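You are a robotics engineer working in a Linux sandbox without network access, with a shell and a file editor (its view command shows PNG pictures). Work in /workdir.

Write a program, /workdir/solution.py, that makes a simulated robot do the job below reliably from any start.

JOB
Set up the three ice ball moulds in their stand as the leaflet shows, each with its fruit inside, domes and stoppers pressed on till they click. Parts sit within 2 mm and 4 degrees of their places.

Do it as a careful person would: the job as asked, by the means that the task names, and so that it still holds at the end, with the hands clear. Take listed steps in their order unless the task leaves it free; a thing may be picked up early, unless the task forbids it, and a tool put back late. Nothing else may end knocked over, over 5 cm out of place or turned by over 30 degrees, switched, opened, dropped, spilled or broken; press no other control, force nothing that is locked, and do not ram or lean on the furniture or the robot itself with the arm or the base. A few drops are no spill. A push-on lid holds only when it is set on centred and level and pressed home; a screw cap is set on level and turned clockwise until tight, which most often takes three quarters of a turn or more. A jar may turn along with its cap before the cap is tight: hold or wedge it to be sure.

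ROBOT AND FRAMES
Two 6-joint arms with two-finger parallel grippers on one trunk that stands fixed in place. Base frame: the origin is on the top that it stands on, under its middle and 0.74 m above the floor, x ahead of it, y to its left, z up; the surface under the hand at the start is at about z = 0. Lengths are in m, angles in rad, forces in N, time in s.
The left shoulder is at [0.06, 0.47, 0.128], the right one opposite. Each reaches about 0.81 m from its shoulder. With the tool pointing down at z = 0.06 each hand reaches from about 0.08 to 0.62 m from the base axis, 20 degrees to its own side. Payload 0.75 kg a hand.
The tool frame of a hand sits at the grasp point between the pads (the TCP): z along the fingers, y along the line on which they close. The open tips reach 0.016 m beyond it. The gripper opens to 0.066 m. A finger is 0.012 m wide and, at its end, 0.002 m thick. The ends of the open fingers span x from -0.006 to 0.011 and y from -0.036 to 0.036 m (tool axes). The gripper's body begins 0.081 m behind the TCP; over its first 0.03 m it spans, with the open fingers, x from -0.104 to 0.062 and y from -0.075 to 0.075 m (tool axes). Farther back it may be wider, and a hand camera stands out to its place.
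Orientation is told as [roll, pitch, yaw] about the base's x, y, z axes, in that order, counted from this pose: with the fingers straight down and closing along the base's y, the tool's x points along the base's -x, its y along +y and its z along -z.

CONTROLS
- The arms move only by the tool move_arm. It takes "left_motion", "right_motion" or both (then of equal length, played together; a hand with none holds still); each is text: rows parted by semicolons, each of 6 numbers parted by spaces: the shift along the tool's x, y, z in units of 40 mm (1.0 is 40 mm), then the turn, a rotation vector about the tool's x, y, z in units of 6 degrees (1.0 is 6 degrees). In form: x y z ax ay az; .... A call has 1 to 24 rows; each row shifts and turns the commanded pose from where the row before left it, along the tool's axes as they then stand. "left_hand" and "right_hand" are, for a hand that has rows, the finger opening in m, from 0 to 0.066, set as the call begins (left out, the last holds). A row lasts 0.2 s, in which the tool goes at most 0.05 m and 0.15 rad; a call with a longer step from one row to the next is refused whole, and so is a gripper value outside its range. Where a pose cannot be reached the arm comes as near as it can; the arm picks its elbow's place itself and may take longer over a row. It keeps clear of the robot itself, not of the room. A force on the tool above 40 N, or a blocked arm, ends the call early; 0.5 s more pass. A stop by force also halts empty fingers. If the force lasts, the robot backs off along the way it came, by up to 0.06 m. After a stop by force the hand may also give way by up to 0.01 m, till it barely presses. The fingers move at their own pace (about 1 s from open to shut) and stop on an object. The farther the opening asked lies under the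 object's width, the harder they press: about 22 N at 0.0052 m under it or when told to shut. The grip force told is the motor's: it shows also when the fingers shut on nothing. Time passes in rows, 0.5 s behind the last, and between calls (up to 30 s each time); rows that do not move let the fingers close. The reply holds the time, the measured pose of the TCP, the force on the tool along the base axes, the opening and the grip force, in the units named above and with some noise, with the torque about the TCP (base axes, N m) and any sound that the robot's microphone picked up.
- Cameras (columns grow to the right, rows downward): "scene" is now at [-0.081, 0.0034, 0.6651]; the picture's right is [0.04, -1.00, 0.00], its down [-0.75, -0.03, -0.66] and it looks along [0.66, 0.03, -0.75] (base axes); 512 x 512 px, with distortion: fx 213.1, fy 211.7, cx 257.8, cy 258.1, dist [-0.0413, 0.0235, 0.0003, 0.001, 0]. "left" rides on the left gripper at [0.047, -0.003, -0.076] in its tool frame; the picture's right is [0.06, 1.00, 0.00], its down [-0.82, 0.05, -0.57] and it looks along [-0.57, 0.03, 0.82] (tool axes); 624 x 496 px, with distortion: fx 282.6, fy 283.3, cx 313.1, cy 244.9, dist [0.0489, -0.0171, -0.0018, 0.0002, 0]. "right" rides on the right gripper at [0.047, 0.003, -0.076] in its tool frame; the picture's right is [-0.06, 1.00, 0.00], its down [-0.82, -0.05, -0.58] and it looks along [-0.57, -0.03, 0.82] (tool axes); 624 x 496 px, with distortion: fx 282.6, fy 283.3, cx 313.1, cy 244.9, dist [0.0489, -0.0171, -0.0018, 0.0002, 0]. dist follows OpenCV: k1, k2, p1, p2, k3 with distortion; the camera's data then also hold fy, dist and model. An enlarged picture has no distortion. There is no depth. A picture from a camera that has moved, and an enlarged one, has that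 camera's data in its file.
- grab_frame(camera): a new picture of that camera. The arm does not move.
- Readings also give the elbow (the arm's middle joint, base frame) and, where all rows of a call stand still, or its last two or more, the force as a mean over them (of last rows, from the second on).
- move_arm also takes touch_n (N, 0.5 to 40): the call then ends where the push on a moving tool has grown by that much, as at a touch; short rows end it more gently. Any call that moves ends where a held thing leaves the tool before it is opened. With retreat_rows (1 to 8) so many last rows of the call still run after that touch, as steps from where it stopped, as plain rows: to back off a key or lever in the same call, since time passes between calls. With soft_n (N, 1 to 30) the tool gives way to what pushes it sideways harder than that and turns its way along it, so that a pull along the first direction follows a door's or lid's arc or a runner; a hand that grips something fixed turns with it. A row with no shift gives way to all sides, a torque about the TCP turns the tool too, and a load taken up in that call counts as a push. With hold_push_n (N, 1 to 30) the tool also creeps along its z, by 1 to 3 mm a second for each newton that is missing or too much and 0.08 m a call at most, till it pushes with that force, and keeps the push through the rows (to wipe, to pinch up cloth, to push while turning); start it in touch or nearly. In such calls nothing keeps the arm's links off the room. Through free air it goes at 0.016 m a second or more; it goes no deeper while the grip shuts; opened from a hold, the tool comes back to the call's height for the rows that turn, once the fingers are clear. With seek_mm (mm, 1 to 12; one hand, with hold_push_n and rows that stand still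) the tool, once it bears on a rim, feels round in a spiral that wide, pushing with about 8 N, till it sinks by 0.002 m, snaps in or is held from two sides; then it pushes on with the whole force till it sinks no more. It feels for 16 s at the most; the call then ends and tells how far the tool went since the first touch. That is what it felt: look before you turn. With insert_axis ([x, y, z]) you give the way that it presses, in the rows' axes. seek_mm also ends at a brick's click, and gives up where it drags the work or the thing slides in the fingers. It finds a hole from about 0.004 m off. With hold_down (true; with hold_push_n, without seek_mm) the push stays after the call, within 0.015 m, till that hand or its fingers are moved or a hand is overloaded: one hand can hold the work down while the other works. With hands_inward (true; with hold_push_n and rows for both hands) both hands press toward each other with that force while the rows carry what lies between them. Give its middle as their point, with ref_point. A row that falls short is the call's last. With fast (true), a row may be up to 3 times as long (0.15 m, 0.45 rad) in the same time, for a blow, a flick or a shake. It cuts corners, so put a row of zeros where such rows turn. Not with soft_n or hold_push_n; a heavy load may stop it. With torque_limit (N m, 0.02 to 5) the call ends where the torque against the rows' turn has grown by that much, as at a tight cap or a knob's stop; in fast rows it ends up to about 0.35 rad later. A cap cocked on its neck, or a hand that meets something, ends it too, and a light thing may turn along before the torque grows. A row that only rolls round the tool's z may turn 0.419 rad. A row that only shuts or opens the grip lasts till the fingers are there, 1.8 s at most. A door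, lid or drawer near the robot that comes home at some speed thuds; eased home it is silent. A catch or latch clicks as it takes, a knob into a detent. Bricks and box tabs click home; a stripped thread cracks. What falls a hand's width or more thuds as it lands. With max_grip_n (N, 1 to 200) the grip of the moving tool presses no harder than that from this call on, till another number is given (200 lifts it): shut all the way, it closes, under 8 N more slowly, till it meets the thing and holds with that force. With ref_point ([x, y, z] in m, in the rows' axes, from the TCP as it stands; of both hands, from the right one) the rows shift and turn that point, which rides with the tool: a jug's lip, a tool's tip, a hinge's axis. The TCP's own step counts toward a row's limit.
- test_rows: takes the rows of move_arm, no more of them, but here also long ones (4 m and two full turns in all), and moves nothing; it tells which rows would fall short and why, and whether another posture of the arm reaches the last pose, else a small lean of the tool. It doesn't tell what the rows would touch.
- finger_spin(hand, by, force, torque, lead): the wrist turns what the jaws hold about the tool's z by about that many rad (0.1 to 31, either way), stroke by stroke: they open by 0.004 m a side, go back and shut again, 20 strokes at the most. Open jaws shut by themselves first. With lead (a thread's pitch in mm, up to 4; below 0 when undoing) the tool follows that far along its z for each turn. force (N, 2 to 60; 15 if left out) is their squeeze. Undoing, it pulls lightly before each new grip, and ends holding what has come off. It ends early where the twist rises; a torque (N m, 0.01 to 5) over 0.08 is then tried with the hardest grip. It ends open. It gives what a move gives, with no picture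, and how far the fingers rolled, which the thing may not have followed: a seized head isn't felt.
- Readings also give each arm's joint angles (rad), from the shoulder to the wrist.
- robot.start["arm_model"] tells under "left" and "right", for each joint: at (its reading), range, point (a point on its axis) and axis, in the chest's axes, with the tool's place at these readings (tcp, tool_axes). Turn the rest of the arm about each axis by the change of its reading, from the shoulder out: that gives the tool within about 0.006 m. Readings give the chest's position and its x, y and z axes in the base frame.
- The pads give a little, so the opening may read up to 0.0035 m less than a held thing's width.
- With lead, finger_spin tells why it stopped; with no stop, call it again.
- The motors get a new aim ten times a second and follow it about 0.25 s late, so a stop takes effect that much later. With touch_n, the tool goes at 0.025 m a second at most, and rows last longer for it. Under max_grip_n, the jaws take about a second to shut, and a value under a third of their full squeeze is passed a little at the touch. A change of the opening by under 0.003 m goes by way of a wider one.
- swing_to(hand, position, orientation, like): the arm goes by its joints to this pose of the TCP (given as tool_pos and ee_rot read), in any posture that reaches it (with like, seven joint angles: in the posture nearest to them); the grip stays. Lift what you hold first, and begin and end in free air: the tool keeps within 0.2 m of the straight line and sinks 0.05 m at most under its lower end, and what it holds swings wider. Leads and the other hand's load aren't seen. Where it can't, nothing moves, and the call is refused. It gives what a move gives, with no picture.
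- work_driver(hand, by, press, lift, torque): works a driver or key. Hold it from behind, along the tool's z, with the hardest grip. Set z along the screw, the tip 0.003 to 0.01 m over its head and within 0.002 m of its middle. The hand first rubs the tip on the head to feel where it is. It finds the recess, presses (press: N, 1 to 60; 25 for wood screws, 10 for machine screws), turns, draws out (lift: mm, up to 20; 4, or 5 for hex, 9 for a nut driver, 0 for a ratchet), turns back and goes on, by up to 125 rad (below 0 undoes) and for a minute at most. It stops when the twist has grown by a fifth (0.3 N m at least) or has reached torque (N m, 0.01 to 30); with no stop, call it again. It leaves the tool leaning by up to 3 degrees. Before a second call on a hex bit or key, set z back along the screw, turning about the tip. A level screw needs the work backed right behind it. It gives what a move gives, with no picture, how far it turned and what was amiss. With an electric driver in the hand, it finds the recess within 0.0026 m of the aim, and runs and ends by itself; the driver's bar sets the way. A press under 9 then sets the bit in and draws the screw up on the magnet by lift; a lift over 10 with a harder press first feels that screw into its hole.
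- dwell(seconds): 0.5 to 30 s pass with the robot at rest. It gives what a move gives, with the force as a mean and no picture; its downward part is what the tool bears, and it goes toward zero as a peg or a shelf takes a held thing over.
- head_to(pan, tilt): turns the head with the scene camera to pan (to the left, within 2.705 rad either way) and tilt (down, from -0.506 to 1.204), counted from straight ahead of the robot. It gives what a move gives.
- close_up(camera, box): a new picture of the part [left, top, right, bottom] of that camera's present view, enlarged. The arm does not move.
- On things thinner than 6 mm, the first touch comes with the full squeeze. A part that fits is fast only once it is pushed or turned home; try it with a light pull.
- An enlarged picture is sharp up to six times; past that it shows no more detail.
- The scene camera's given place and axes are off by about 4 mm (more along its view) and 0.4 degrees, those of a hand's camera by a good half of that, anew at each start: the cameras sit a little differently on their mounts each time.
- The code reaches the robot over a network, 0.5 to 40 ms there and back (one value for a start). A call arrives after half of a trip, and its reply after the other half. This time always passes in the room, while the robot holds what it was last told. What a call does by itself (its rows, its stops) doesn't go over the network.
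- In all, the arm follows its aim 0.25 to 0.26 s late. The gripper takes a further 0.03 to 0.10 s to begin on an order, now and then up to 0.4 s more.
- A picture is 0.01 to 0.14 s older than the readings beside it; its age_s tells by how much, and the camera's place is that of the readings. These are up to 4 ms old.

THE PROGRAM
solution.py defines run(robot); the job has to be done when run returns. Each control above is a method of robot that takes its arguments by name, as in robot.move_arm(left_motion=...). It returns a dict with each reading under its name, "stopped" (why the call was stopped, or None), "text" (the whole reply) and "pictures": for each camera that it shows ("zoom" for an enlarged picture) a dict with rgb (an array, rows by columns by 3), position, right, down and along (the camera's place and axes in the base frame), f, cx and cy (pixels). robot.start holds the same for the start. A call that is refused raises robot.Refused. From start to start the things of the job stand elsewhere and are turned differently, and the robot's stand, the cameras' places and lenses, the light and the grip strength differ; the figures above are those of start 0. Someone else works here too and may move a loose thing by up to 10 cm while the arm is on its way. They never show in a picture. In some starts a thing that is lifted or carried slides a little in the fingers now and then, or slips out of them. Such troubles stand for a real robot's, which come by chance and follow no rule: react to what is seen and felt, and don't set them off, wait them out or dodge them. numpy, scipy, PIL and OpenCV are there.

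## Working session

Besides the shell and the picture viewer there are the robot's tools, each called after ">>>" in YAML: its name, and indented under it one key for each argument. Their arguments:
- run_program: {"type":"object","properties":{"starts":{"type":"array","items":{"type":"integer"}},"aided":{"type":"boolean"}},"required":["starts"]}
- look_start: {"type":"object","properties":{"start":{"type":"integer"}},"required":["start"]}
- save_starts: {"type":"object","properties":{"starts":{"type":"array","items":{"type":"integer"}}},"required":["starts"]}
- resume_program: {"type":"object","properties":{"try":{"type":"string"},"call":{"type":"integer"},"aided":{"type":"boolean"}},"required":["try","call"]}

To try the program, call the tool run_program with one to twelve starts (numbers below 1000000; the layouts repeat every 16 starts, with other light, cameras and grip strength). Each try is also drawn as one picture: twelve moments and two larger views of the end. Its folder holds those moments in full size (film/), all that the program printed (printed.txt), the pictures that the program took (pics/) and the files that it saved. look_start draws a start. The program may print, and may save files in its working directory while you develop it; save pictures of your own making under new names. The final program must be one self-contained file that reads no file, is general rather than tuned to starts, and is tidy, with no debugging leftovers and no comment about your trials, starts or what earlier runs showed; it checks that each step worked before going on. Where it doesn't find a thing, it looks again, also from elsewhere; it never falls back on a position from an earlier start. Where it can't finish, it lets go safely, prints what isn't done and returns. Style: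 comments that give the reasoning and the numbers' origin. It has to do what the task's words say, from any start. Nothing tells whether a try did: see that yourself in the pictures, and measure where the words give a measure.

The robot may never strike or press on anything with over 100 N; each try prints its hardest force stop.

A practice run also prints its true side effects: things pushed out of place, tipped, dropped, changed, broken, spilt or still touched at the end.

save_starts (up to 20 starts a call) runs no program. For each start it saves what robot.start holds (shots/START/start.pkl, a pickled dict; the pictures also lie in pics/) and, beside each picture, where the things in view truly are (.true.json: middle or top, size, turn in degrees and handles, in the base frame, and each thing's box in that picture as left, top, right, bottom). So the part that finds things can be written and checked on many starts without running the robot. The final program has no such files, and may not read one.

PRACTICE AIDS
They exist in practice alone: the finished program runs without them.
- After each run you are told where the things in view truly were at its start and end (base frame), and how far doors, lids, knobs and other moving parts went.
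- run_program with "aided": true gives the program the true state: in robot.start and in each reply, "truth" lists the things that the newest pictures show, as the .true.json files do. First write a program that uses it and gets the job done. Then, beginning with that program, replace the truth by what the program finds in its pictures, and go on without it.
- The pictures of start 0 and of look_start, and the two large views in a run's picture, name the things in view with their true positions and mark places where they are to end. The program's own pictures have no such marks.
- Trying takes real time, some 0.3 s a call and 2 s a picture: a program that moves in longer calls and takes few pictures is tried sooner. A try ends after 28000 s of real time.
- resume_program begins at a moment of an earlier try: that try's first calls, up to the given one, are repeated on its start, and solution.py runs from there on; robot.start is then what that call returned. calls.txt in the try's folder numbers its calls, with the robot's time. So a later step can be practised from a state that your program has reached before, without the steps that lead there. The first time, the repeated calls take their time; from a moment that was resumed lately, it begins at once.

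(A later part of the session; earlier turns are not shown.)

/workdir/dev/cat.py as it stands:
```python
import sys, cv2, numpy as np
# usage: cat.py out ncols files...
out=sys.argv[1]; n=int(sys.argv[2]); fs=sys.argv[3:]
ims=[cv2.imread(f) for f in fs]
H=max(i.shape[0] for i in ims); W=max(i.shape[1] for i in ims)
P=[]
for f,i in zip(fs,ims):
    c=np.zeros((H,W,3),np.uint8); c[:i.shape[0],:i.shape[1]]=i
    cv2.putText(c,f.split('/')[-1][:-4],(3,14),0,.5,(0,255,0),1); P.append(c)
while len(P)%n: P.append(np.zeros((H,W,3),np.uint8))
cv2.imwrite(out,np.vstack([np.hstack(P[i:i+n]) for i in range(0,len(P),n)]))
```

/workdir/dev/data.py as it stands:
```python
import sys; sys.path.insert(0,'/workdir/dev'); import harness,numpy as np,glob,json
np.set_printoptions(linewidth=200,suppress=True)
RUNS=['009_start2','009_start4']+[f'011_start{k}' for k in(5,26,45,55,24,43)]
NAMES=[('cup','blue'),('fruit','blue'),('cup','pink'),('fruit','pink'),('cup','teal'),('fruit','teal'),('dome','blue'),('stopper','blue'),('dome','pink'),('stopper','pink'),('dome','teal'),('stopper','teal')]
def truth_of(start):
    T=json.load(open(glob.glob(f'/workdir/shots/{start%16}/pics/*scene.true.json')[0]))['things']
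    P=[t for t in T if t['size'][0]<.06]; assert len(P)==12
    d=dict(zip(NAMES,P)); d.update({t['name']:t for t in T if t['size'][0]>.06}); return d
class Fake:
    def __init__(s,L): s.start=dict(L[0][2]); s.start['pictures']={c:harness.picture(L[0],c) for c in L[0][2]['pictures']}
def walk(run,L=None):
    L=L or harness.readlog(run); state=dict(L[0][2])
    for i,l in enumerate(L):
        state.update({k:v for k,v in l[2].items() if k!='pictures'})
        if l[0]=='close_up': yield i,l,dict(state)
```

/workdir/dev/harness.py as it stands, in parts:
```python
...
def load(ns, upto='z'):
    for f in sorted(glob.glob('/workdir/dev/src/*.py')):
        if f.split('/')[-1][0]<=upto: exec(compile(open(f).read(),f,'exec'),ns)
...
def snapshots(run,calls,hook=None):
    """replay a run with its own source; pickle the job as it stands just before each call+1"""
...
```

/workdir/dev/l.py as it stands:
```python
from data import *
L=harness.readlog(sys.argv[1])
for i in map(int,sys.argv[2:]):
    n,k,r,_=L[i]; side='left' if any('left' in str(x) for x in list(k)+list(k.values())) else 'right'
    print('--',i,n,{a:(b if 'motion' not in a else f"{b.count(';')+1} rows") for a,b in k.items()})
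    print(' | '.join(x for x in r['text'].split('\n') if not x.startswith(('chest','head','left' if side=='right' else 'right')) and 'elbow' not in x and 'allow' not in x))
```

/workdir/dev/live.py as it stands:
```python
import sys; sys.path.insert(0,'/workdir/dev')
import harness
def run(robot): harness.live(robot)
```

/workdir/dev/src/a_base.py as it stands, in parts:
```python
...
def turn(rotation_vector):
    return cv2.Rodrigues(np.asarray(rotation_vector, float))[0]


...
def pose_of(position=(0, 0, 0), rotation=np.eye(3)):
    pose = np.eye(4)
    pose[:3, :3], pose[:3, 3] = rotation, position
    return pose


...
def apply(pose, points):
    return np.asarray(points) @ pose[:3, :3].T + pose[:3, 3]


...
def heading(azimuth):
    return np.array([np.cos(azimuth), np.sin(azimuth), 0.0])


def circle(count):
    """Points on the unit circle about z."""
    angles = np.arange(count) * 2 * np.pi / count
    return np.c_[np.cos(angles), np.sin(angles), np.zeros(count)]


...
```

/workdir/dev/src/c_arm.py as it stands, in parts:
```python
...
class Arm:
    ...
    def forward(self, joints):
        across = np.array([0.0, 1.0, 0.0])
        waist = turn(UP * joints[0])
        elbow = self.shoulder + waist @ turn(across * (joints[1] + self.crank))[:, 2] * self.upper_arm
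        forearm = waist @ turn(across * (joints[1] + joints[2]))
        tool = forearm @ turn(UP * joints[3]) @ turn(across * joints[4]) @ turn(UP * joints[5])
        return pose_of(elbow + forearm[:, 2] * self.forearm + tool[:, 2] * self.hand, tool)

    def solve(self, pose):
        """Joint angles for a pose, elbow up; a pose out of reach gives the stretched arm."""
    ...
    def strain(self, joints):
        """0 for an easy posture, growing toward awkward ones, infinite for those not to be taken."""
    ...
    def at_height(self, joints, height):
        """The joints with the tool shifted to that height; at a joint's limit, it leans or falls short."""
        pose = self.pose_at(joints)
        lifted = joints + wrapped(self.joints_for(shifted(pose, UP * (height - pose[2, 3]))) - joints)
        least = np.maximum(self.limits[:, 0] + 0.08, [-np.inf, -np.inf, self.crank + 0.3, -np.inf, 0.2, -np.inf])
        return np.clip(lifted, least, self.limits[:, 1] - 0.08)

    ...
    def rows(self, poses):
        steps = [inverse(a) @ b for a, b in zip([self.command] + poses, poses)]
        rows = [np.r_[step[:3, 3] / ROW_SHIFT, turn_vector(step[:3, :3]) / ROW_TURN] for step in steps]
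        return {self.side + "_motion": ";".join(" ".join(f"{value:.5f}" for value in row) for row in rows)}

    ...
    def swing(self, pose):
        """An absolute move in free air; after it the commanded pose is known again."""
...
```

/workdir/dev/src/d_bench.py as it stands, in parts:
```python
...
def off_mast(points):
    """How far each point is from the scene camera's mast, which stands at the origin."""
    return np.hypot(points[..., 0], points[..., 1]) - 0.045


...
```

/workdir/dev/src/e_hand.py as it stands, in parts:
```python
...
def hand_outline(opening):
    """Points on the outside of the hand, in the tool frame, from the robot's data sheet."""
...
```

```bash
cd /workdir/dev; awk '$1>=150 && $1<=163' ../runs/028_start10/dbg.txt | cut -c1-200; python3 l.py 028_start10 151 152 155 160 | cut -c1-900; python3 l.py 028_start1 409 410 | cut -c1-900
```

```text
150    on seat 0.74 0.74
150    on seat 0.80 0.80
150 == melon ball
151   refused left 0.49 [-0.57 -0.54 2.76 0.02 0.92 0.76]
152   refused left 0.52 [-0.57 -0.55 2.77 0.02 0.92 1.27]
153   refused left 0.54 [-0.56 -0.54 2.76 0.02 0.92 0.24]
154   refused left 0.57 [-0.53 -0.56 2.77 0.02 0.93 -1.82]
155   refused left 0.58 [-0.54 -0.54 2.76 0.02 0.92 -0.27]
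156   refused left 0.59 [-0.53 -0.55 2.77 0.02 0.92 -1.30]
157   refused left 0.59 [-0.53 -0.54 2.77 0.02 0.92 -0.78]
158   refused left 0.63 [-0.57 -0.55 2.77 0.02 0.93 1.80]
159   refused left 0.64 [-0.53 -0.56 2.78 0.02 0.93 -2.35]
160   refused left 0.74 [-0.57 -0.56 2.78 0.02 0.93 2.33]
161   refused left 0.84 [-0.82 -0.25 2.61 0.20 1.10 0.39]
162   refused left 0.87 [-0.99 -0.34 2.69 0.31 1.05 0.68]
162 !! no hand gets at the melon ball
-- 151 test_rows {'left_motion': '6 rows'}
left hand would fall short: row 5, 6 (row 5: the arm would meet the robot's body; short by 0.009 m and 0.0 rad; no clear posture reaches the last pose from here)
-- 152 test_rows {'left_motion': '6 rows'}
left hand would fall short: row 5, 6 (row 5: the arm would meet the robot's body; short by 0.009 m and 0.0 rad; no clear posture reaches the last pose from here)
-- 155 test_rows {'left_motion': '6 rows'}
left hand would fall short: row 6 (row 6: the arm would meet the robot's body; short by 0.014 m and 0.0 rad; no clear posture reaches the last pose from here; it does with the tool turned by [-0.122, 0.227, 0.0] rad about the base axes)
-- 160 test_rows {'left_motion': '6 rows'}
left hand would fall short: row 5, 6 (row 5: the arm would meet the robot's body; short by 0.007 m and 0.0 rad; no clear posture reaches the last pose from here)
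-- 409 move_arm {'right_motion': '18 rows', 'right_hand': 0.066}
time: 625.4 | right_tool_pos: [0.1546, -0.0778, 0.083] | right_ee_rot: [0.017, 0.052, -0.64] | right_ft_force: [-0.8, -3.2, -0.3] | right_moment: [0.01, -0.03, 0.03] | right_gripper_width: 0.0657 | right_gripper_force: 0.1 | right_joint angles: [1.312, 0.22, 0.0, 1.782, 0.049, 1.103, 1.934] | stops so far: 1, the hardest at 42 N
-- 410 close_up {'camera': 'right', 'box': [112, 0, 512, 318]}
1.59 times; it has an f, cx and cy of its own
```

```bash
cd /workdir/dev; R=../runs/028_start1/dbg; python3 cat.py ../view/a.png 3 $R/339.jpg $R/343.jpg $R/347.jpg $R/351.jpg $R/361.jpg $R/374.jpg; python3 l.py 028_start1 411 413 | cut -c1-500; grep -h refused ../runs/02[4-8]*/dbg.txt | awk '{$1="";$4="";print}' | sort | uniq -c | sort -rn | head -60
```

```text
-- 411 test_rows {'right_motion': '6 rows'}
right hand would fall short: row 4, 5, 6 (row 4: the arm would meet the robot's body; short by 0.007 m and 0.07 rad; no clear posture reaches the last pose from here; it does with the tool turned by [-0.14, 0.122, -0.192] rad about the base axes)
-- 413 test_rows {'left_motion': '6 rows'}
left hand would fall short: row 5 (row 5: the arm would meet the robot's body; short by 0.023 m and 0.0 rad; another posture of the arm reaches the last pose)
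     28  refused right  [1.65 0.67 1.53 -0.62 1.52 2.52]
     16  refused left  [-1.62 0.63 1.60 1.12 0.87 -1.88]
      9  refused left  [-0.99 -0.34 2.69 0.31 1.05 0.68]
      9  refused left  [-0.82 -0.25 2.61 0.20 1.10 0.39]
      9  refused left  [-0.57 -0.56 2.78 0.02 0.93 2.33]
      9  refused left  [-0.57 -0.55 2.77 0.02 0.93 1.80]
      9  refused left  [-0.57 -0.55 2.77 0.02 0.92 1.27]
      9  refused left  [-0.57 -0.54 2.76 0.02 0.92 0.76]
      9  refused left  [-0.56 -0.54 2.76 0.02 0.92 0.24]
      9  refused left  [-0.54 -0.54 2.76 0.02 0.92 -0.27]
      9  refused left  [-0.53 -0.56 2.78 0.02 0.93 -2.35]
      9  refused left  [-0.53 -0.56 2.77 0.02 0.93 -1.82]
      9  refused left  [-0.53 -0.55 2.77 0.02 0.92 -1.30]
      9  refused left  [-0.53 -0.54 2.77 0.02 0.92 -0.78]
      7  refused left  [-1.62 0.64 1.59 1.12 0.87 -1.88]
      6  refused left  [-1.62 0.64 1.59 1.11 0.88 -1.88]
      4  refused right  [1.65 0.67 1.52 -0.62 1.52 2.52]
      3  refused left  [-1.62 0.64 1.60 1.12 0.87 -1.88]
      1  refused right  [1.65 0.68 1.52 -0.62 1.52 2.52]
      1  refused right  [1.65 0.67 1.53 -0.62 1.51 2.52]
      1  refused right  [1.65 0.67 1.52 -0.62 1.52 2.51]
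      1  refused right  [1.33 0.62 1.37 0.02 1.00 -0.23]
      1  refused right  [1.33 0.62 1.37 0.02 0.99 -0.24]
      1  refused right  [1.33 0.62 1.37 0.01 0.99 -0.21]
      1  refused right  [1.33 0.61 1.38 0.02 0.99 -0.24]
      1  refused right  [1.33 0.61 1.38 0.01 0.99 -0.22]
      1  refused right  [1.33 0.61 1.38 0.01 0.99 -0.21]
      1  refused right  [1.33 0.59 1.57 0.50 0.34 -0.58]
      1  refused right  [1.32 0.59 1.57 0.55 0.36 -0.65]
      1  refused right  [1.30 0.46 1.74 0.27 0.46 -0.47]
      1  refused right  [1.29 0.46 1.75 0.28 0.46 -0.49]
      1  refused right  [0.60 -0.53 2.71 0.33 0.90 0.87]
      1  refused right  [0.59 -0.53 2.71 0.33 0.91 0.85]
      1  refused right  [0.59 -0.43 2.72 0.21 0.76 -1.13]
      1  refused right  [0.55 -0.54 2.78 0.44 0.76 -1.35]
      1  refused right  [0.50 -0.68 2.82 0.45 0.82 1.21]
      1  refused right  [0.49 -0.39 2.68 0.45 0.91 -1.92]
      1  refused left  [0.04 -0.50 2.74 -0.14 0.79 -0.51]
      1  refused left  [0.04 -0.49 2.73 -0.14 0.79 -0.51]
      1  refused left  [-1.62 0.64 1.60 1.12 0.88 -1.88]
      1  refused left  [-1.62 0.64 1.59 1.12 0.88 -1.88]
      1  refused left  [-1.62 0.63 1.60 1.12 0.88 -1.88]
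      1  refused left  [-1.27 -0.57 2.76 -0.08 0.89 -1.04]
      1  refused left  [-1.25 0.46 1.63 0.06 1.43 0.30]
      1  refused left  [-1.22 0.24 1.94 -0.01 1.00 1.67]
      1  refused left  [-1.22 0.24 1.93 -0.01 1.01 0.62]
      1  refused left  [-1.22 0.24 1.93 -0.01 1.00 1.14]
      1  refused left  [-1.22 0.23 1.95 -0.01 1.00 2.72]
      1  refused left  [-1.22 0.23 1.95 -0.01 1.00 2.19]
      1  refused left  [-1.21 0.25 1.93 -0.01 1.01 0.10]
      1  refused left  [-1.21 0.24 1.93 -0.01 1.01 -0.42]
      1  refused left  [-1.21 0.24 1.93 -0.01 1.00 -0.94]
      1  refused left  [-1.21 0.23 1.95 -0.01 1.00 -2.51]
      1  refused left  [-1.21 0.23 1.95 -0.01 1.00 -1.98]
      1  refused left  [-1.20 0.24 1.94 -0.01 1.00 -1.46]
      1  refused left  [-0.97 0.84 0.91 0.14 1.17 -0.66]
      1  refused left  [-0.94 -0.53 2.74 0.31 0.90 2.23]
      1  refused left  [-0.92 -0.48 2.73 -0.01 0.91 -1.14]
      1  refused left  [-0.92 -0.48 2.72 -0.01 0.90 -0.62]
      1  refused left  [-0.91 0.79 1.01 -0.06 1.05 -0.02]
```

View /workdir/view/a.png

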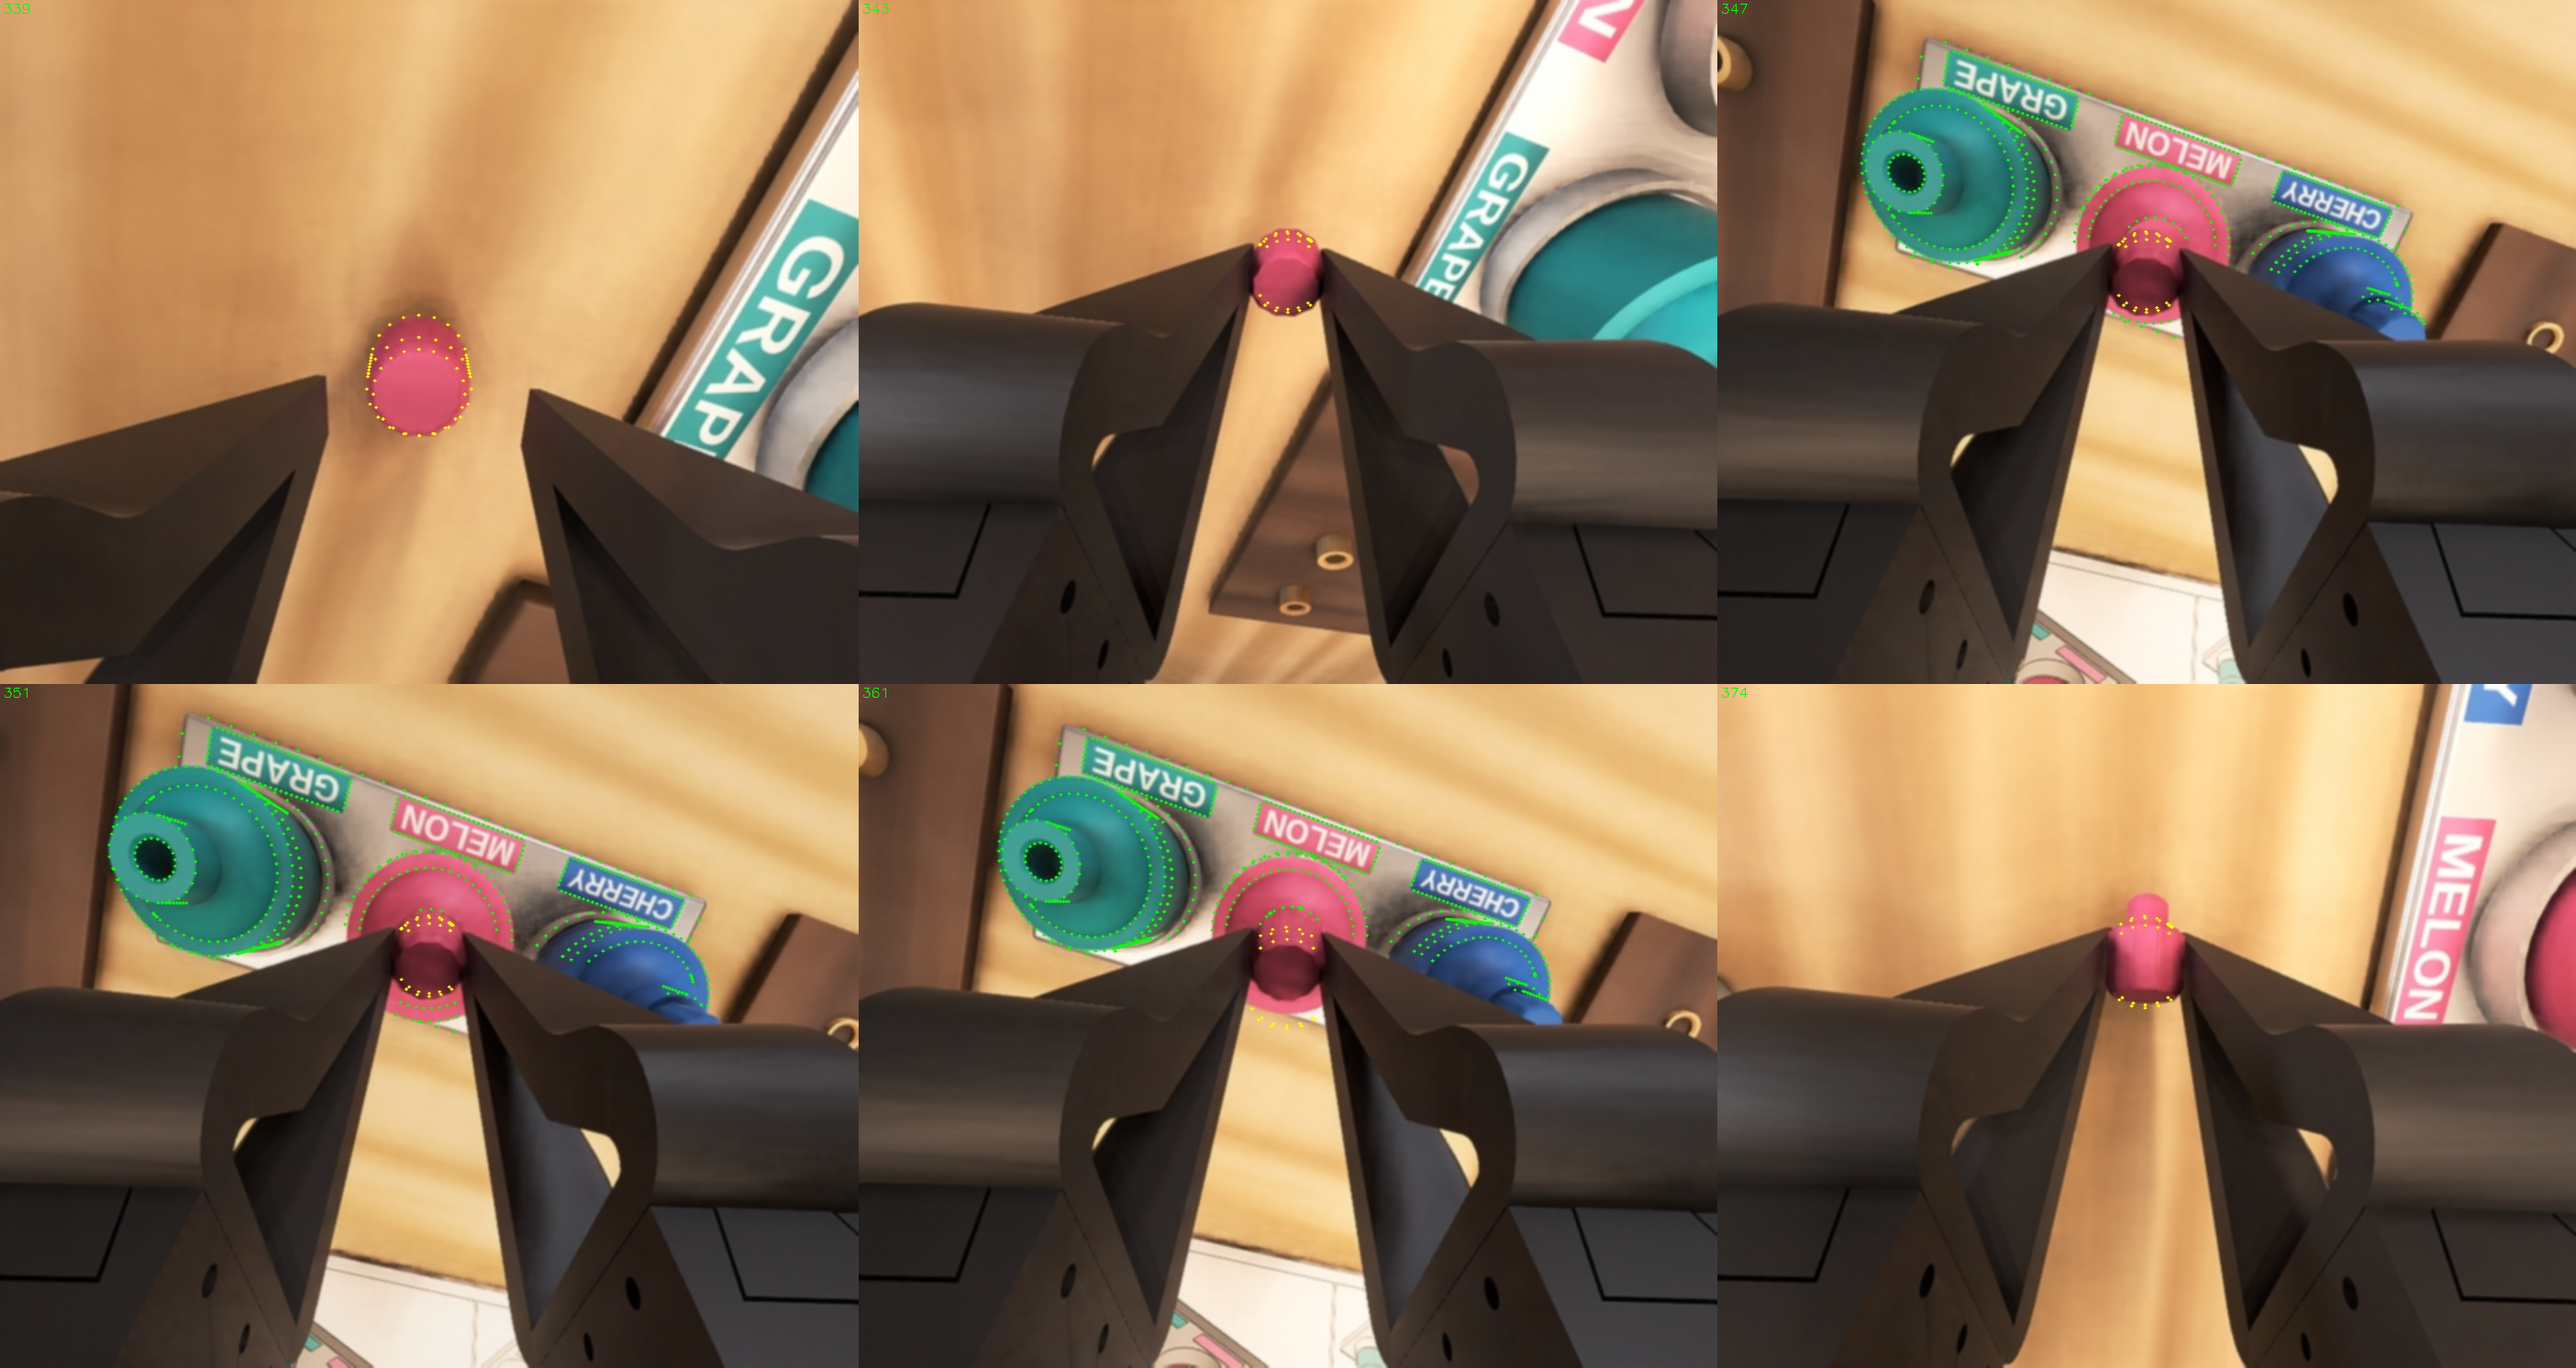

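```bash
cd /workdir/dev; python3 l.py 028_start10 161 162 | cut -c1-400; python3 l.py 028_start11 36 37 | cut -c1-400; ls -la ../runs/02[2-8]*/log* | awk '{print $5,$9}' | head -50; python3 - <<'E'
import pickle
s=pickle.load(open('/workdir/shots/0/start.pkl','rb'))
print(s['arm_model']['left'])
E
```

```text
-- 161 test_rows {'left_motion': '6 rows'}
left hand would fall short: row 6 (row 6: the arm would meet the robot's body; short by 0.044 m and 0.0 rad; no clear posture reaches the last pose from here)
-- 162 test_rows {'left_motion': '6 rows'}
left hand would fall short: row 5, 6 (row 5: the arm would meet the robot's body; short by 0.013 m and 0.0 rad; no clear posture reaches the last pose from here)
-- 36 move_arm {'right_motion': '24 rows'}
time: 79.0 | right_tool_pos: [0.3772, -0.1646, 0.181] | right_ee_rot: [0.007, -0.007, 2.149] | right_ft_force: [3.4, 3.2, 1.0] | right_moment: [-0.02, 0.12, -0.02] | right_gripper_width: 0.0661 | right_gripper_force: 0.0 | right_joint angles: [0.763, 0.286, 0.0, 1.346, 0.009, 1.515, -1.388]
-- 37 move_arm {'right_motion': '24 rows'}
time: 84.3 | right_tool_pos: [0.3466, -0.4013, 0.2281] | right_ee_rot: [0.015, -0.004, 0.291] | right_ft_force: [0.6, -0.1, -1.7] | right_moment: [-0.03, -0.12, 0.04] | right_gripper_width: 0.0661 | right_gripper_force: 0.1 | right_joint angles: [0.223, -0.215, 0.0, 1.806, 0.016, 1.55, -0.068]
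788706 ../runs/022_start2/log.pkl
797172 ../runs/023_start0/log.pkl
17212373 ../runs/024_start6/log.pkl
2213301 ../runs/027_start1/log00.pkl
15623984 ../runs/028_start1/log00.pkl
13259640 ../runs/028_start1/log01.pkl
13528474 ../runs/028_start1/log02.pkl
12709550 ../runs/028_start1/log03.pkl
9130212 ../runs/028_start1/log04.pkl
9078568 ../runs/028_start1/log05.pkl
9702839 ../runs/028_start1/log06.pkl
1703492 ../runs/028_start1/log07.pkl
13967219 ../runs/028_start10/log00.pkl
10986175 ../runs/028_start10/log01.pkl
8475680 ../runs/028_start10/log02.pkl
12898946 ../runs/028_start10/log03.pkl
6011072 ../runs/028_start10/log04.pkl
14306150 ../runs/028_start11/log00.pkl
13323988 ../runs/028_start11/log01.pkl
13255121 ../runs/028_start11/log02.pkl
13712365 ../runs/028_start11/log03.pkl
633620 ../runs/028_start11/log04.pkl
14279402 ../runs/028_start12/log00.pkl
13445994 ../runs/028_start12/log01.pkl
12452049 ../runs/028_start12/log02.pkl
11792114 ../runs/028_start12/log03.pkl
{'at': [0.68295, 0.01833, 0.0, 1.60413, 0.00017, 1.53449, 0.67946], 'range': [[-3.05433, 3.05433], [-1.81514, 1.22173], [0.0, 0.0], [0.03491, 3.10669], [-3.05433, 3.05433], [-1.8326, 2.19911], [-3.05433, 3.05433]], 'point': [[0.06, 0.47, -0.048], [0.06, 0.47, 0.0], [0.06, 0.47, 0.0], [0.1104, 0.429, 0.2989], [0.2654, 0.3029, 0.2886], [0.3428, 0.2399, 0.2834], [0.3416, 0.2409, 0.1787]], 'axis': [[0.0, 0.0, -1.0], [0.6311, 0.7757, 0.0], [0.0, 0.0, 0.0], [0.6311, 0.7757, 0.0], [-0.7747, 0.6302, 0.0517], [0.6311, 0.7757, -0.0001], [0.0121, -0.0096, 0.9999]], 'slides': [False, False, False, False, False, False, False], 'tcp': [0.3405, 0.2418, 0.0837], 'tool_axes': [[-0.9999, 0.0026, 0.0113], [0.0027, 1.0, 0.0096], [-0.0113, 0.0096, -0.9999]]}
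```

View /workdir/runs/028_start10/film.png

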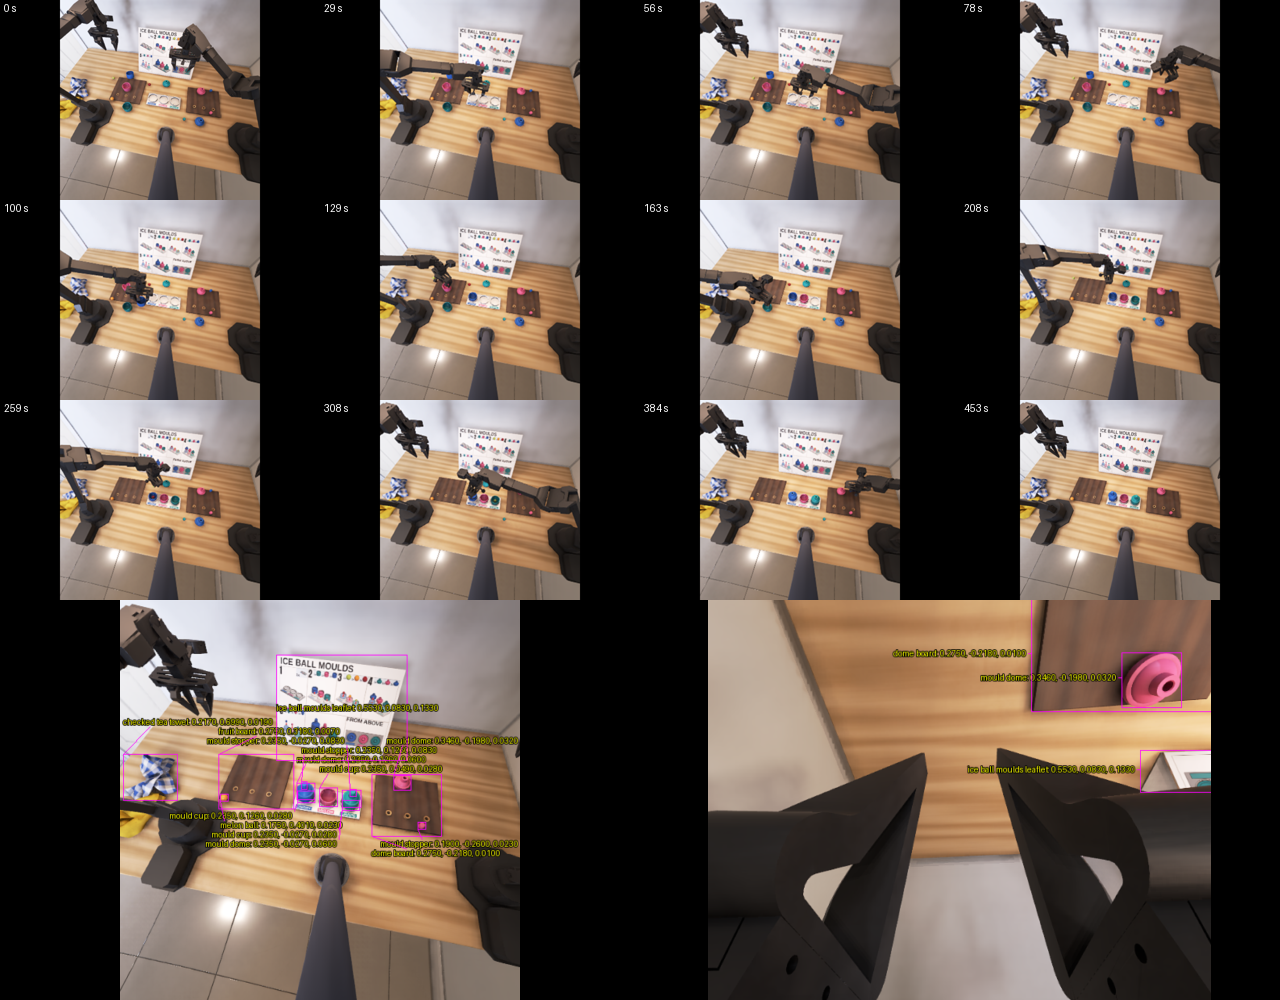

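```bash
cd /workdir; cat > solution.py <<'E'
import sys; sys.path.insert(0,'/workdir/dev')
import harness, numpy as np, pickle
def run(robot):
    ns={}; harness.load(ns); ns['dbg']=ns['show']=lambda *a,**k:None; g=globals(); g.update({k:v for k,v in ns.items() if k!='run'})
    job=Job(robot); rng=np.random.default_rng(0); out=[]
    for h in job.hands: h.swing(h.rest)
    while len(out)<1700:
        k=len(out)
        if k<900:
            h=job.hands[k%3==0]; s=np.sign(h.shoulder[1])
            p=h.shoulder*[1,1,0]+rng.uniform(.08,.22)*heading(s*rng.uniform(-110,35)*DEG)+UP*rng.choice([.02,.03,.05,.08,.12])
        else:
            h=job.hands[k%2]; p=np.array([rng.uniform(.06,.22),rng.uniform(-.2,.2),rng.choice([.02,.04,.08,.12])])
        R=turn(heading(rng.uniform(0,7))*rng.uniform(0,50)*DEG)@turn(UP*rng.uniform(0,2*np.pi))@TOOL_DOWN
        P=pose_of(p,R); q=h.solve(P)
        if not np.isfinite(h.strain(q)) or apply(P,hand_outline(.066))[:,2].min()<0: continue
        st=[h.forward(j) for j in np.linspace(h.joints,h.at_height(q,.25),4)[1:]]+[P]
        try: r=robot.test_rows(**h.rows(st))
        except robot.Refused as e: continue
        out.append((h.side,P,q,r.get(h.side+' hand would fall short')))
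    pickle.dump(out,open('probe.pkl','wb'))
E
```

```text
(no output)
```

>>> run_program:
  starts: [0]
  aided: true

```text
start 0: the program ran to its end; ended at 71 s after 1702 calls; force stops 0; side effects: none; picture: runs/029_start0/film.png
truly, at the start (base frame, m): mould cup middle [0.421, 0.399, 0.029], turned -146.0 degrees; cherry middle [0.178, 0.232, 0.011], turned -111.0 degrees; mould cup middle [0.245, 0.399, 0.026], turned -146.0 degrees; melon ball middle [0.306, 0.237, 0.023], turned 162.0 degrees; mould cup middle [0.182, 0.12, 0.018], turned 166.0 degrees; green grape middle [0.366, 0.114, 0.01], turned -134.0 degrees; mould dome middle [0.21, -0.314, 0.027], turned -20.0 degrees; mould stopper middle [0.304, -0.255, 0.023], turned 77.0 degrees; mould dome middle [0.299, -0.375, 0.021], turned -9.0 degrees; mould stopper middle [0.171, -0.212, 0.012], turned -44.0 degrees; mould dome middle [0.386, 0.007, 0.021], turned 32.0 degrees; mould stopper middle [0.193, -0.14, 0.012], turned 128.0 degrees; fruit board middle [0.353, 0.331, 0.007], turned -93.0 degrees; ice mould stand middle [0.28, 0.05, 0.012], turned -90.0 degrees; dome board middle [0.325, -0.218, 0.01], turned -90.0 degrees; ice ball moulds leaflet middle [0.584, 0.04, 0.133], turned -93.0 degrees
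truly, at the end (base frame, m): mould cup middle [0.421, 0.399, 0.029], turned -146.0 degrees; cherry middle [0.178, 0.232, 0.011], turned -111.0 degrees; mould cup middle [0.245, 0.399, 0.026], turned -146.0 degrees; melon ball middle [0.306, 0.237, 0.023], turned 162.0 degrees; mould cup middle [0.182, 0.12, 0.018], turned 166.0 degrees; green grape middle [0.366, 0.114, 0.01], turned -134.0 degrees; mould dome middle [0.21, -0.314, 0.027], turned -20.0 degrees; mould stopper middle [0.304, -0.255, 0.023], turned 77.0 degrees; mould dome middle [0.299, -0.375, 0.021], turned -9.0 degrees; mould stopper middle [0.171, -0.212, 0.012], turned -44.0 degrees; mould dome middle [0.386, 0.007, 0.021], turned 32.0 degrees; mould stopper middle [0.193, -0.14, 0.012], turned 128.0 degrees; fruit board middle [0.353, 0.331, 0.007], turned -93.0 degrees; dome board middle [0.325, -0.218, 0.01], turned -90.0 degrees; checked tea towel middle [0.267, 0.699, 0.019], its own corners [[0.354, 0.665, 0.01], [0.28, 0.741, 0.001], [0.174, 0.782, 0.001], [0.284, 0.634, 0.042]], 20% lying open; cocktail napkin middle [0.105, 0.698, 0.015], its own corners [[0.082, 0.72, 0.004], [0.071, 0.82, 0.001], [0.094, 0.636, 0.033], [0.187, 0.652, 0.001]], 32% lying open
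```

```bash
cd /workdir/dev; cp live.py ../solution.py; cp ../runs/029_start0/probe.pkl .; cat > p1.py <<'E'
import harness,pickle,numpy as np,re,collections,cv2
ns={}; harness.load(ns); globals().update(ns)
D=pickle.load(open('probe.pkl','rb'))
def bad(t): return bool(t) and bool(re.match(r'row [\d, ]*4 ',t))
print(collections.Counter(re.sub(r'[\d.]+ m and.*','',t or '') for *_,t in D).most_common(12))
im=np.full((700,1400,3),255,np.uint8)
for k,(side,P,q,t) in enumerate(D):
    w=P[:3,3]-P[:3,2]*0.2; col=(0,0,255) if bad(t) else (0,160,0)
    if k<900:
        sh=np.array([.06,.47 if side=='left' else -.47,0]); r=np.linalg.norm((w-sh)[:2])
        cv2.circle(im,(int(r*1500),int(690-w[2]*1500)),3,col,-1)
    else: cv2.circle(im,(int(700+off_mast(apply(P,hand_outline(.066))).min()*3000+200),int(690-q[2]*200)),3,col,-1)
cv2.imwrite('../view/a.png',im)
E
python3 p1.py
```

```text
[('', 1245), ("row 4 (row 4: the arm would meet the robot's body; short by ", 447), ("row 3, 4 (row 3: the arm would meet the robot's body; short by ", 8)]
```

View /workdir/view/a.png

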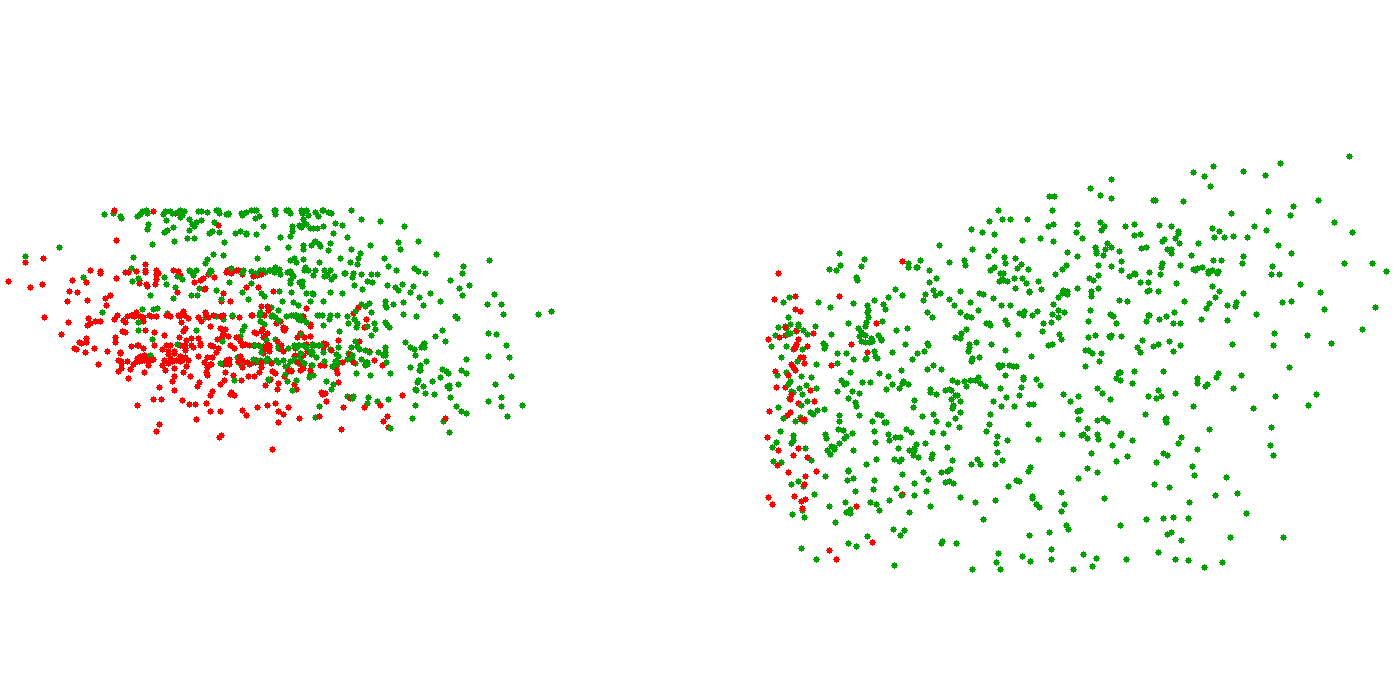

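```bash
cd /workdir/dev; cat > p2.py <<'E'
import harness,pickle,numpy as np,re
from scipy.optimize import minimize
ns={}; harness.load(ns); globals().update(ns)
D=pickle.load(open('probe.pkl','rb'))
y=np.array([bool(t) for *_,t in D]); P=np.array([d[1] for d in D]); sh=np.array([[.06,.47 if d[0]=='left' else -.47,0] for d in D])
S=slice(0,900)
pts=hand_outline(.066); W=np.einsum('nij,kj->nki',P[:,:3,:3],pts)+P[:,None,:3,3]
def cyl(W,c,R,H): 
    r=np.hypot(W[...,0]-c[:,None,0],W[...,1]-c[:,None,1])-R; z=W[...,2]-H
    return np.minimum(np.maximum(r,z),0)+np.hypot(np.maximum(r,0),np.maximum(z,0))
best=[]
for R in np.arange(.03,.12,.005):
  for H in np.arange(.06,.22,.01):
    for m in (0,.01,.02,.03):
      d=cyl(W[S],sh[S],R,H).min(1)-m; best.append((((d<0)!=y[S]).sum(),R,H,m))
print(sorted(best)[:5],y[S].sum())
def model(x,P,sh):
    sp=x[4:].reshape(-1,4); c=np.vstack([sp[:,:3],sp[:,:3]*[1,-1,1]]); r=np.r_[sp[:,3],sp[:,3]]
    W=np.einsum('nij,kj->nki',P[:,:3,:3],c)+P[:,None,:3,3]
    return (cyl(W,sh+[x[2],0,0],x[0],x[1])-r).min(1)
rng=np.random.default_rng(0)
for trial in range(6):
    x0=np.r_[.06,.14,0,0, 0,.03,0,.01, 0,.06,-.06,.02, -.06,.05,-.1,.03, .05,.0,-.09,.03, 0,0,-.13,.04]+rng.normal(0,.008,24)*(trial>0)
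    def loss(x,s): return np.logaddexp(0,np.where(y[S],1,-1)*model(x,P[S],sh[S])/s).sum()+200*((x-x0)**2).sum()
    x=x0
    for s in (.006,.003,.002): x=minimize(loss,x,args=(s,),method='L-BFGS-B',options=dict(maxiter=150)).x
    d=model(x,P[S],sh[S]); print(((d<0)!=y[S]).sum(),np.round(x[:3]*1000),np.round(x[4:].reshape(-1,4)*1000).tolist(),np.round(np.sort(d[y[S]])[-4:]*1000),np.round(np.sort(d[~y[S]])[:4]*1000))
E
time python3 p2.py
```

```text
[(np.int64(43), np.float64(0.09499999999999997), np.float64(0.06999999999999999), 0.02), (np.int64(45), np.float64(0.08999999999999997), np.float64(0.06), 0.03), (np.int64(46), np.float64(0.11499999999999996), np.float64(0.07999999999999999), 0), (np.int64(47), np.float64(0.08499999999999996), np.float64(0.06), 0.03), (np.int64(47), np.float64(0.09999999999999996), np.float64(0.06), 0.02)] 392
32 [54. 51.  3.] [[2.0, 30.0, -2.0, 74.0], [-3.0, 33.0, -58.0, 101.0], [-96.0, 5.0, -91.0, 62.0], [72.0, 9.0, -83.0, 54.0], [0.0, 0.0, -130.0, 40.0]] [ 4.  6. 11. 17.] [-9. -9. -6. -4.]
35 [55. 51.  3.] [[2.0, 30.0, 0.0, 71.0], [-3.0, 32.0, -56.0, 100.0], [-95.0, 6.0, -88.0, 60.0], [34.0, 12.0, -77.0, 32.0], [31.0, -18.0, -117.0, 99.0]] [ 5.  5. 10. 17.] [-9. -9. -6. -5.]
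34 [57. 53.  2.] [[2.0, 30.0, 0.0, 69.0], [-3.0, 32.0, -54.0, 97.0], [-95.0, 4.0, -89.0, 59.0], [53.0, -2.0, -77.0, 41.0], [9.0, -30.0, -126.0, 116.0]] [ 5.  6. 11. 17.] [-9. -9. -6. -5.]
36 [63. 58.  2.] [[3.0, 29.0, -4.0, 65.0], [-5.0, 30.0, -63.0, 95.0], [-97.0, 21.0, -114.0, 53.0], [58.0, 13.0, -92.0, 57.0], [-3.0, -6.0, -128.0, 48.0]] [ 7.  7.  8. 17.] [-9. -8. -8. -7.]
35 [55. 51.  3.] [[2.0, 30.0, 0.0, 71.0], [-3.0, 32.0, -56.0, 101.0], [-96.0, 9.0, -87.0, 57.0], [46.0, 1.0, -86.0, 20.0], [37.0, 22.0, -115.0, 93.0]] [ 5.  5. 10. 17.] [-9. -9. -6. -5.]
36 [55. 51.  3.] [[2.0, 30.0, 0.0, 71.0], [-3.0, 32.0, -56.0, 100.0], [-93.0, 8.0, -89.0, 60.0], [56.0, 7.0, -109.0, 34.0], [30.0, 20.0, -113.0, 97.0]] [ 5.  5. 10. 17.] [-9. -9. -6. -5.]
real	2m25.741s
user	4m13.341s
sys	0m0.082s
```

```bash
cd /workdir/dev; cat > p3.py <<'E'
import harness,pickle,numpy as np,re
ns={}; harness.load(ns); globals().update(ns)
D=pickle.load(open('probe.pkl','rb'))
y=np.array([bool(t) for *_,t in D]); P=np.array([d[1] for d in D]); sh=np.array([[.06,.47 if d[0]=='left' else -.47,0] for d in D])
pts=hand_outline(.066); W=np.einsum('nij,kj->nki',P[:,:3,:3],pts)+P[:,None,:3,3]
S=slice(0,900); L=(W-sh[:,None])[S]; best=[]
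for a in np.arange(.03,.11,.01):
  for b in np.arange(.03,.11,.01):
    for H in np.arange(.0,.12,.02):
      e=np.stack([abs(L[...,0])-a,abs(L[...,1])-b,L[...,2]-H],-1); d=(np.linalg.norm(np.maximum(e,0),axis=-1)).min(1)
      for m in np.arange(.005,.08,.005): best.append((int(((d<m)!=y[S]).sum()),round(a,3),round(b,3),round(H,3),round(m,3)))
print(*sorted(best)[:6],sep='\n')
for R,H,m in((.095,.07,.02),(.07,.05,.045),(.06,.05,.055)):
    r=np.hypot(L[...,0],L[...,1])-R; z=L[...,2]-H; d=np.hypot(np.maximum(r,0),np.maximum(z,0)).min(1)-m
    print(R,H,m,((d<0)!=y[S]).sum(),np.round(np.sort(d[y[S]])[-12:]*1000),np.round(np.sort(d[~y[S]])[:12]*1000))
M=slice(900,None); o=np.hypot(W[M,:,0],W[M,:,1]).min(1); wr=P[M,:3,3]-P[M,:3,2]*.2
seg=np.array([np.hypot(*(np.linspace(s,w,30)[:,:2].T)).min() for s,w in zip(sh[M],wr)])
for i in np.argsort(-o):
    if y[M][i] and o[i]>.02: print(round(o[i],3),round(seg[i],3),np.round(D[900+i][2],2),np.round(P[900+i,:3,3],3))
print(np.round(np.sort(seg[~y[M]])[:30],3))
E
time python3 p3.py
```

```text
(53, np.float64(0.04), np.float64(0.04), np.float64(0.04), np.float64(0.07))
(56, np.float64(0.05), np.float64(0.04), np.float64(0.02), np.float64(0.075))
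(58, np.float64(0.06), np.float64(0.05), np.float64(0.02), np.float64(0.07))
(59, np.float64(0.05), np.float64(0.05), np.float64(0.04), np.float64(0.06))
(59, np.float64(0.07), np.float64(0.06), np.float64(0.04), np.float64(0.05))
(60, np.float64(0.05), np.float64(0.05), np.float64(0.02), np.float64(0.075))
0.095 0.07 0.02 43 [ 2.  4.  4.  5.  5.  8.  9. 12. 13. 15. 16. 29.] [-20. -19. -18. -16. -13. -12.  -9.  -9.  -8.  -8.  -7.  -6.]
0.07 0.05 0.045 54 [ 5.  6.  6.  7.  8. 11. 12. 13. 13. 13. 16. 27.] [-24. -22. -17. -13. -10.  -9.  -8.  -6.  -6.  -5.  -5.  -4.]
0.06 0.05 0.055 61 [ 3.  3.  3.  4.  4.  4.  4.  6.  6.  7. 10. 17.] [-34. -27. -23. -16. -15. -15. -14. -12. -11. -11.  -9.  -9.]
0.046 0.029 [ 1.64  0.86  0.98 -0.69  1.11 -2.14] [0.133 0.141 0.04 ]
0.046 0.198 [-1.35  0.19  2.14 -0.93  0.57  0.08] [0.067 0.052 0.04 ]
0.037 0.085 [-1.57  0.45  1.83  1.14  0.78  0.46] [ 0.188 -0.009  0.04 ]
0.036 0.062 [ 1.57  1.    0.74 -0.29  1.86  2.47] [0.116 0.024 0.02 ]
0.034 0.155 [-1.37  0.49  1.69 -0.9   0.71 -0.96] [ 0.066 -0.058  0.04 ]
0.03 0.018 [ 1.74  0.81  0.92 -0.57  1.35  1.92] [0.071 0.113 0.08 ]
0.029 0.047 [ 1.66  0.45  1.73 -0.39  1.48 -0.23] [ 0.106 -0.124  0.04 ]
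0.025 0.138 [1.47 0.29 1.97 0.31 0.35 0.06] [0.088 0.009 0.04 ]
0.024 0.143 [-1.39  1.02  0.65 -0.38  1.98  2.76] [ 0.08  -0.023  0.04 ]
0.022 0.055 [ 1.59  0.5   1.62 -0.7   0.93 -1.42] [0.154 0.021 0.04 ]
0.021 0.012 [ 1.67  0.96  0.7  -0.37  1.42 -2.42] [0.069 0.127 0.04 ]
[0.005 0.011 0.015 0.016 0.019 0.022 0.022 0.024 0.026 0.027 0.027 0.029
 0.03  0.031 0.033 0.036 0.038 0.039 0.042 0.042 0.045 0.047 0.048 0.05
 0.052 0.052 0.052 0.053 0.053 0.054]
real	0m2.554s
user	0m2.579s
sys	0m0.092s
```

```bash
cd /workdir/dev; cat > held_ds.py <<'E'
# collect the pictures of held parts, with the believed grasp, by replaying runs
import harness,sys,pickle,os,numpy as np
for run in sys.argv[1:]:
    out=[]
    def hook(ns,job,r):
        orig=ns['Hand'].see_held
        def see(self,view,*a,**k):
            p=self.held; rec=dict(run=run,call=len(r.log)-1,png=r.log[-1][2]['pictures']['zoom'],pose=self.pose,mount=self.mount,opening=self.opening,grasp=self.grasp.copy(),kind=p.kind,colour=p.colour,grip=tuple(p.grip),blends=k.get('blends',False),stand=job.bench.stand)
            out.append(rec); res=orig(self,view,*a,**k); rec['after']=self.grasp.copy(); return res
        ns['Hand'].see_held=see
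    try: harness.snapshots(run,[10**6],hook)
    except (IndexError,AssertionError) as e: print('end',e)
    os.makedirs('held',exist_ok=True); pickle.dump(out,open(f'held/{run}.pkl','wb')); print(run,len(out))
E
(OMP_NUM_THREADS=1 python3 held_ds.py 028_start1 028_start10 > /tmp/h1.txt 2>&1 &  OMP_NUM_THREADS=1 python3 held_ds.py 028_start11 028_start12 > /tmp/h2.txt 2>&1; wait); cat /tmp/h1.txt /tmp/h2.txt | grep -v Looking; grep -h -A1 ' held' ../runs/02[5-8]*/dbg.txt | grep -c held
```

```text
028_start1 50
028_start10 30
028_start11 42
028_start12 39
578
```

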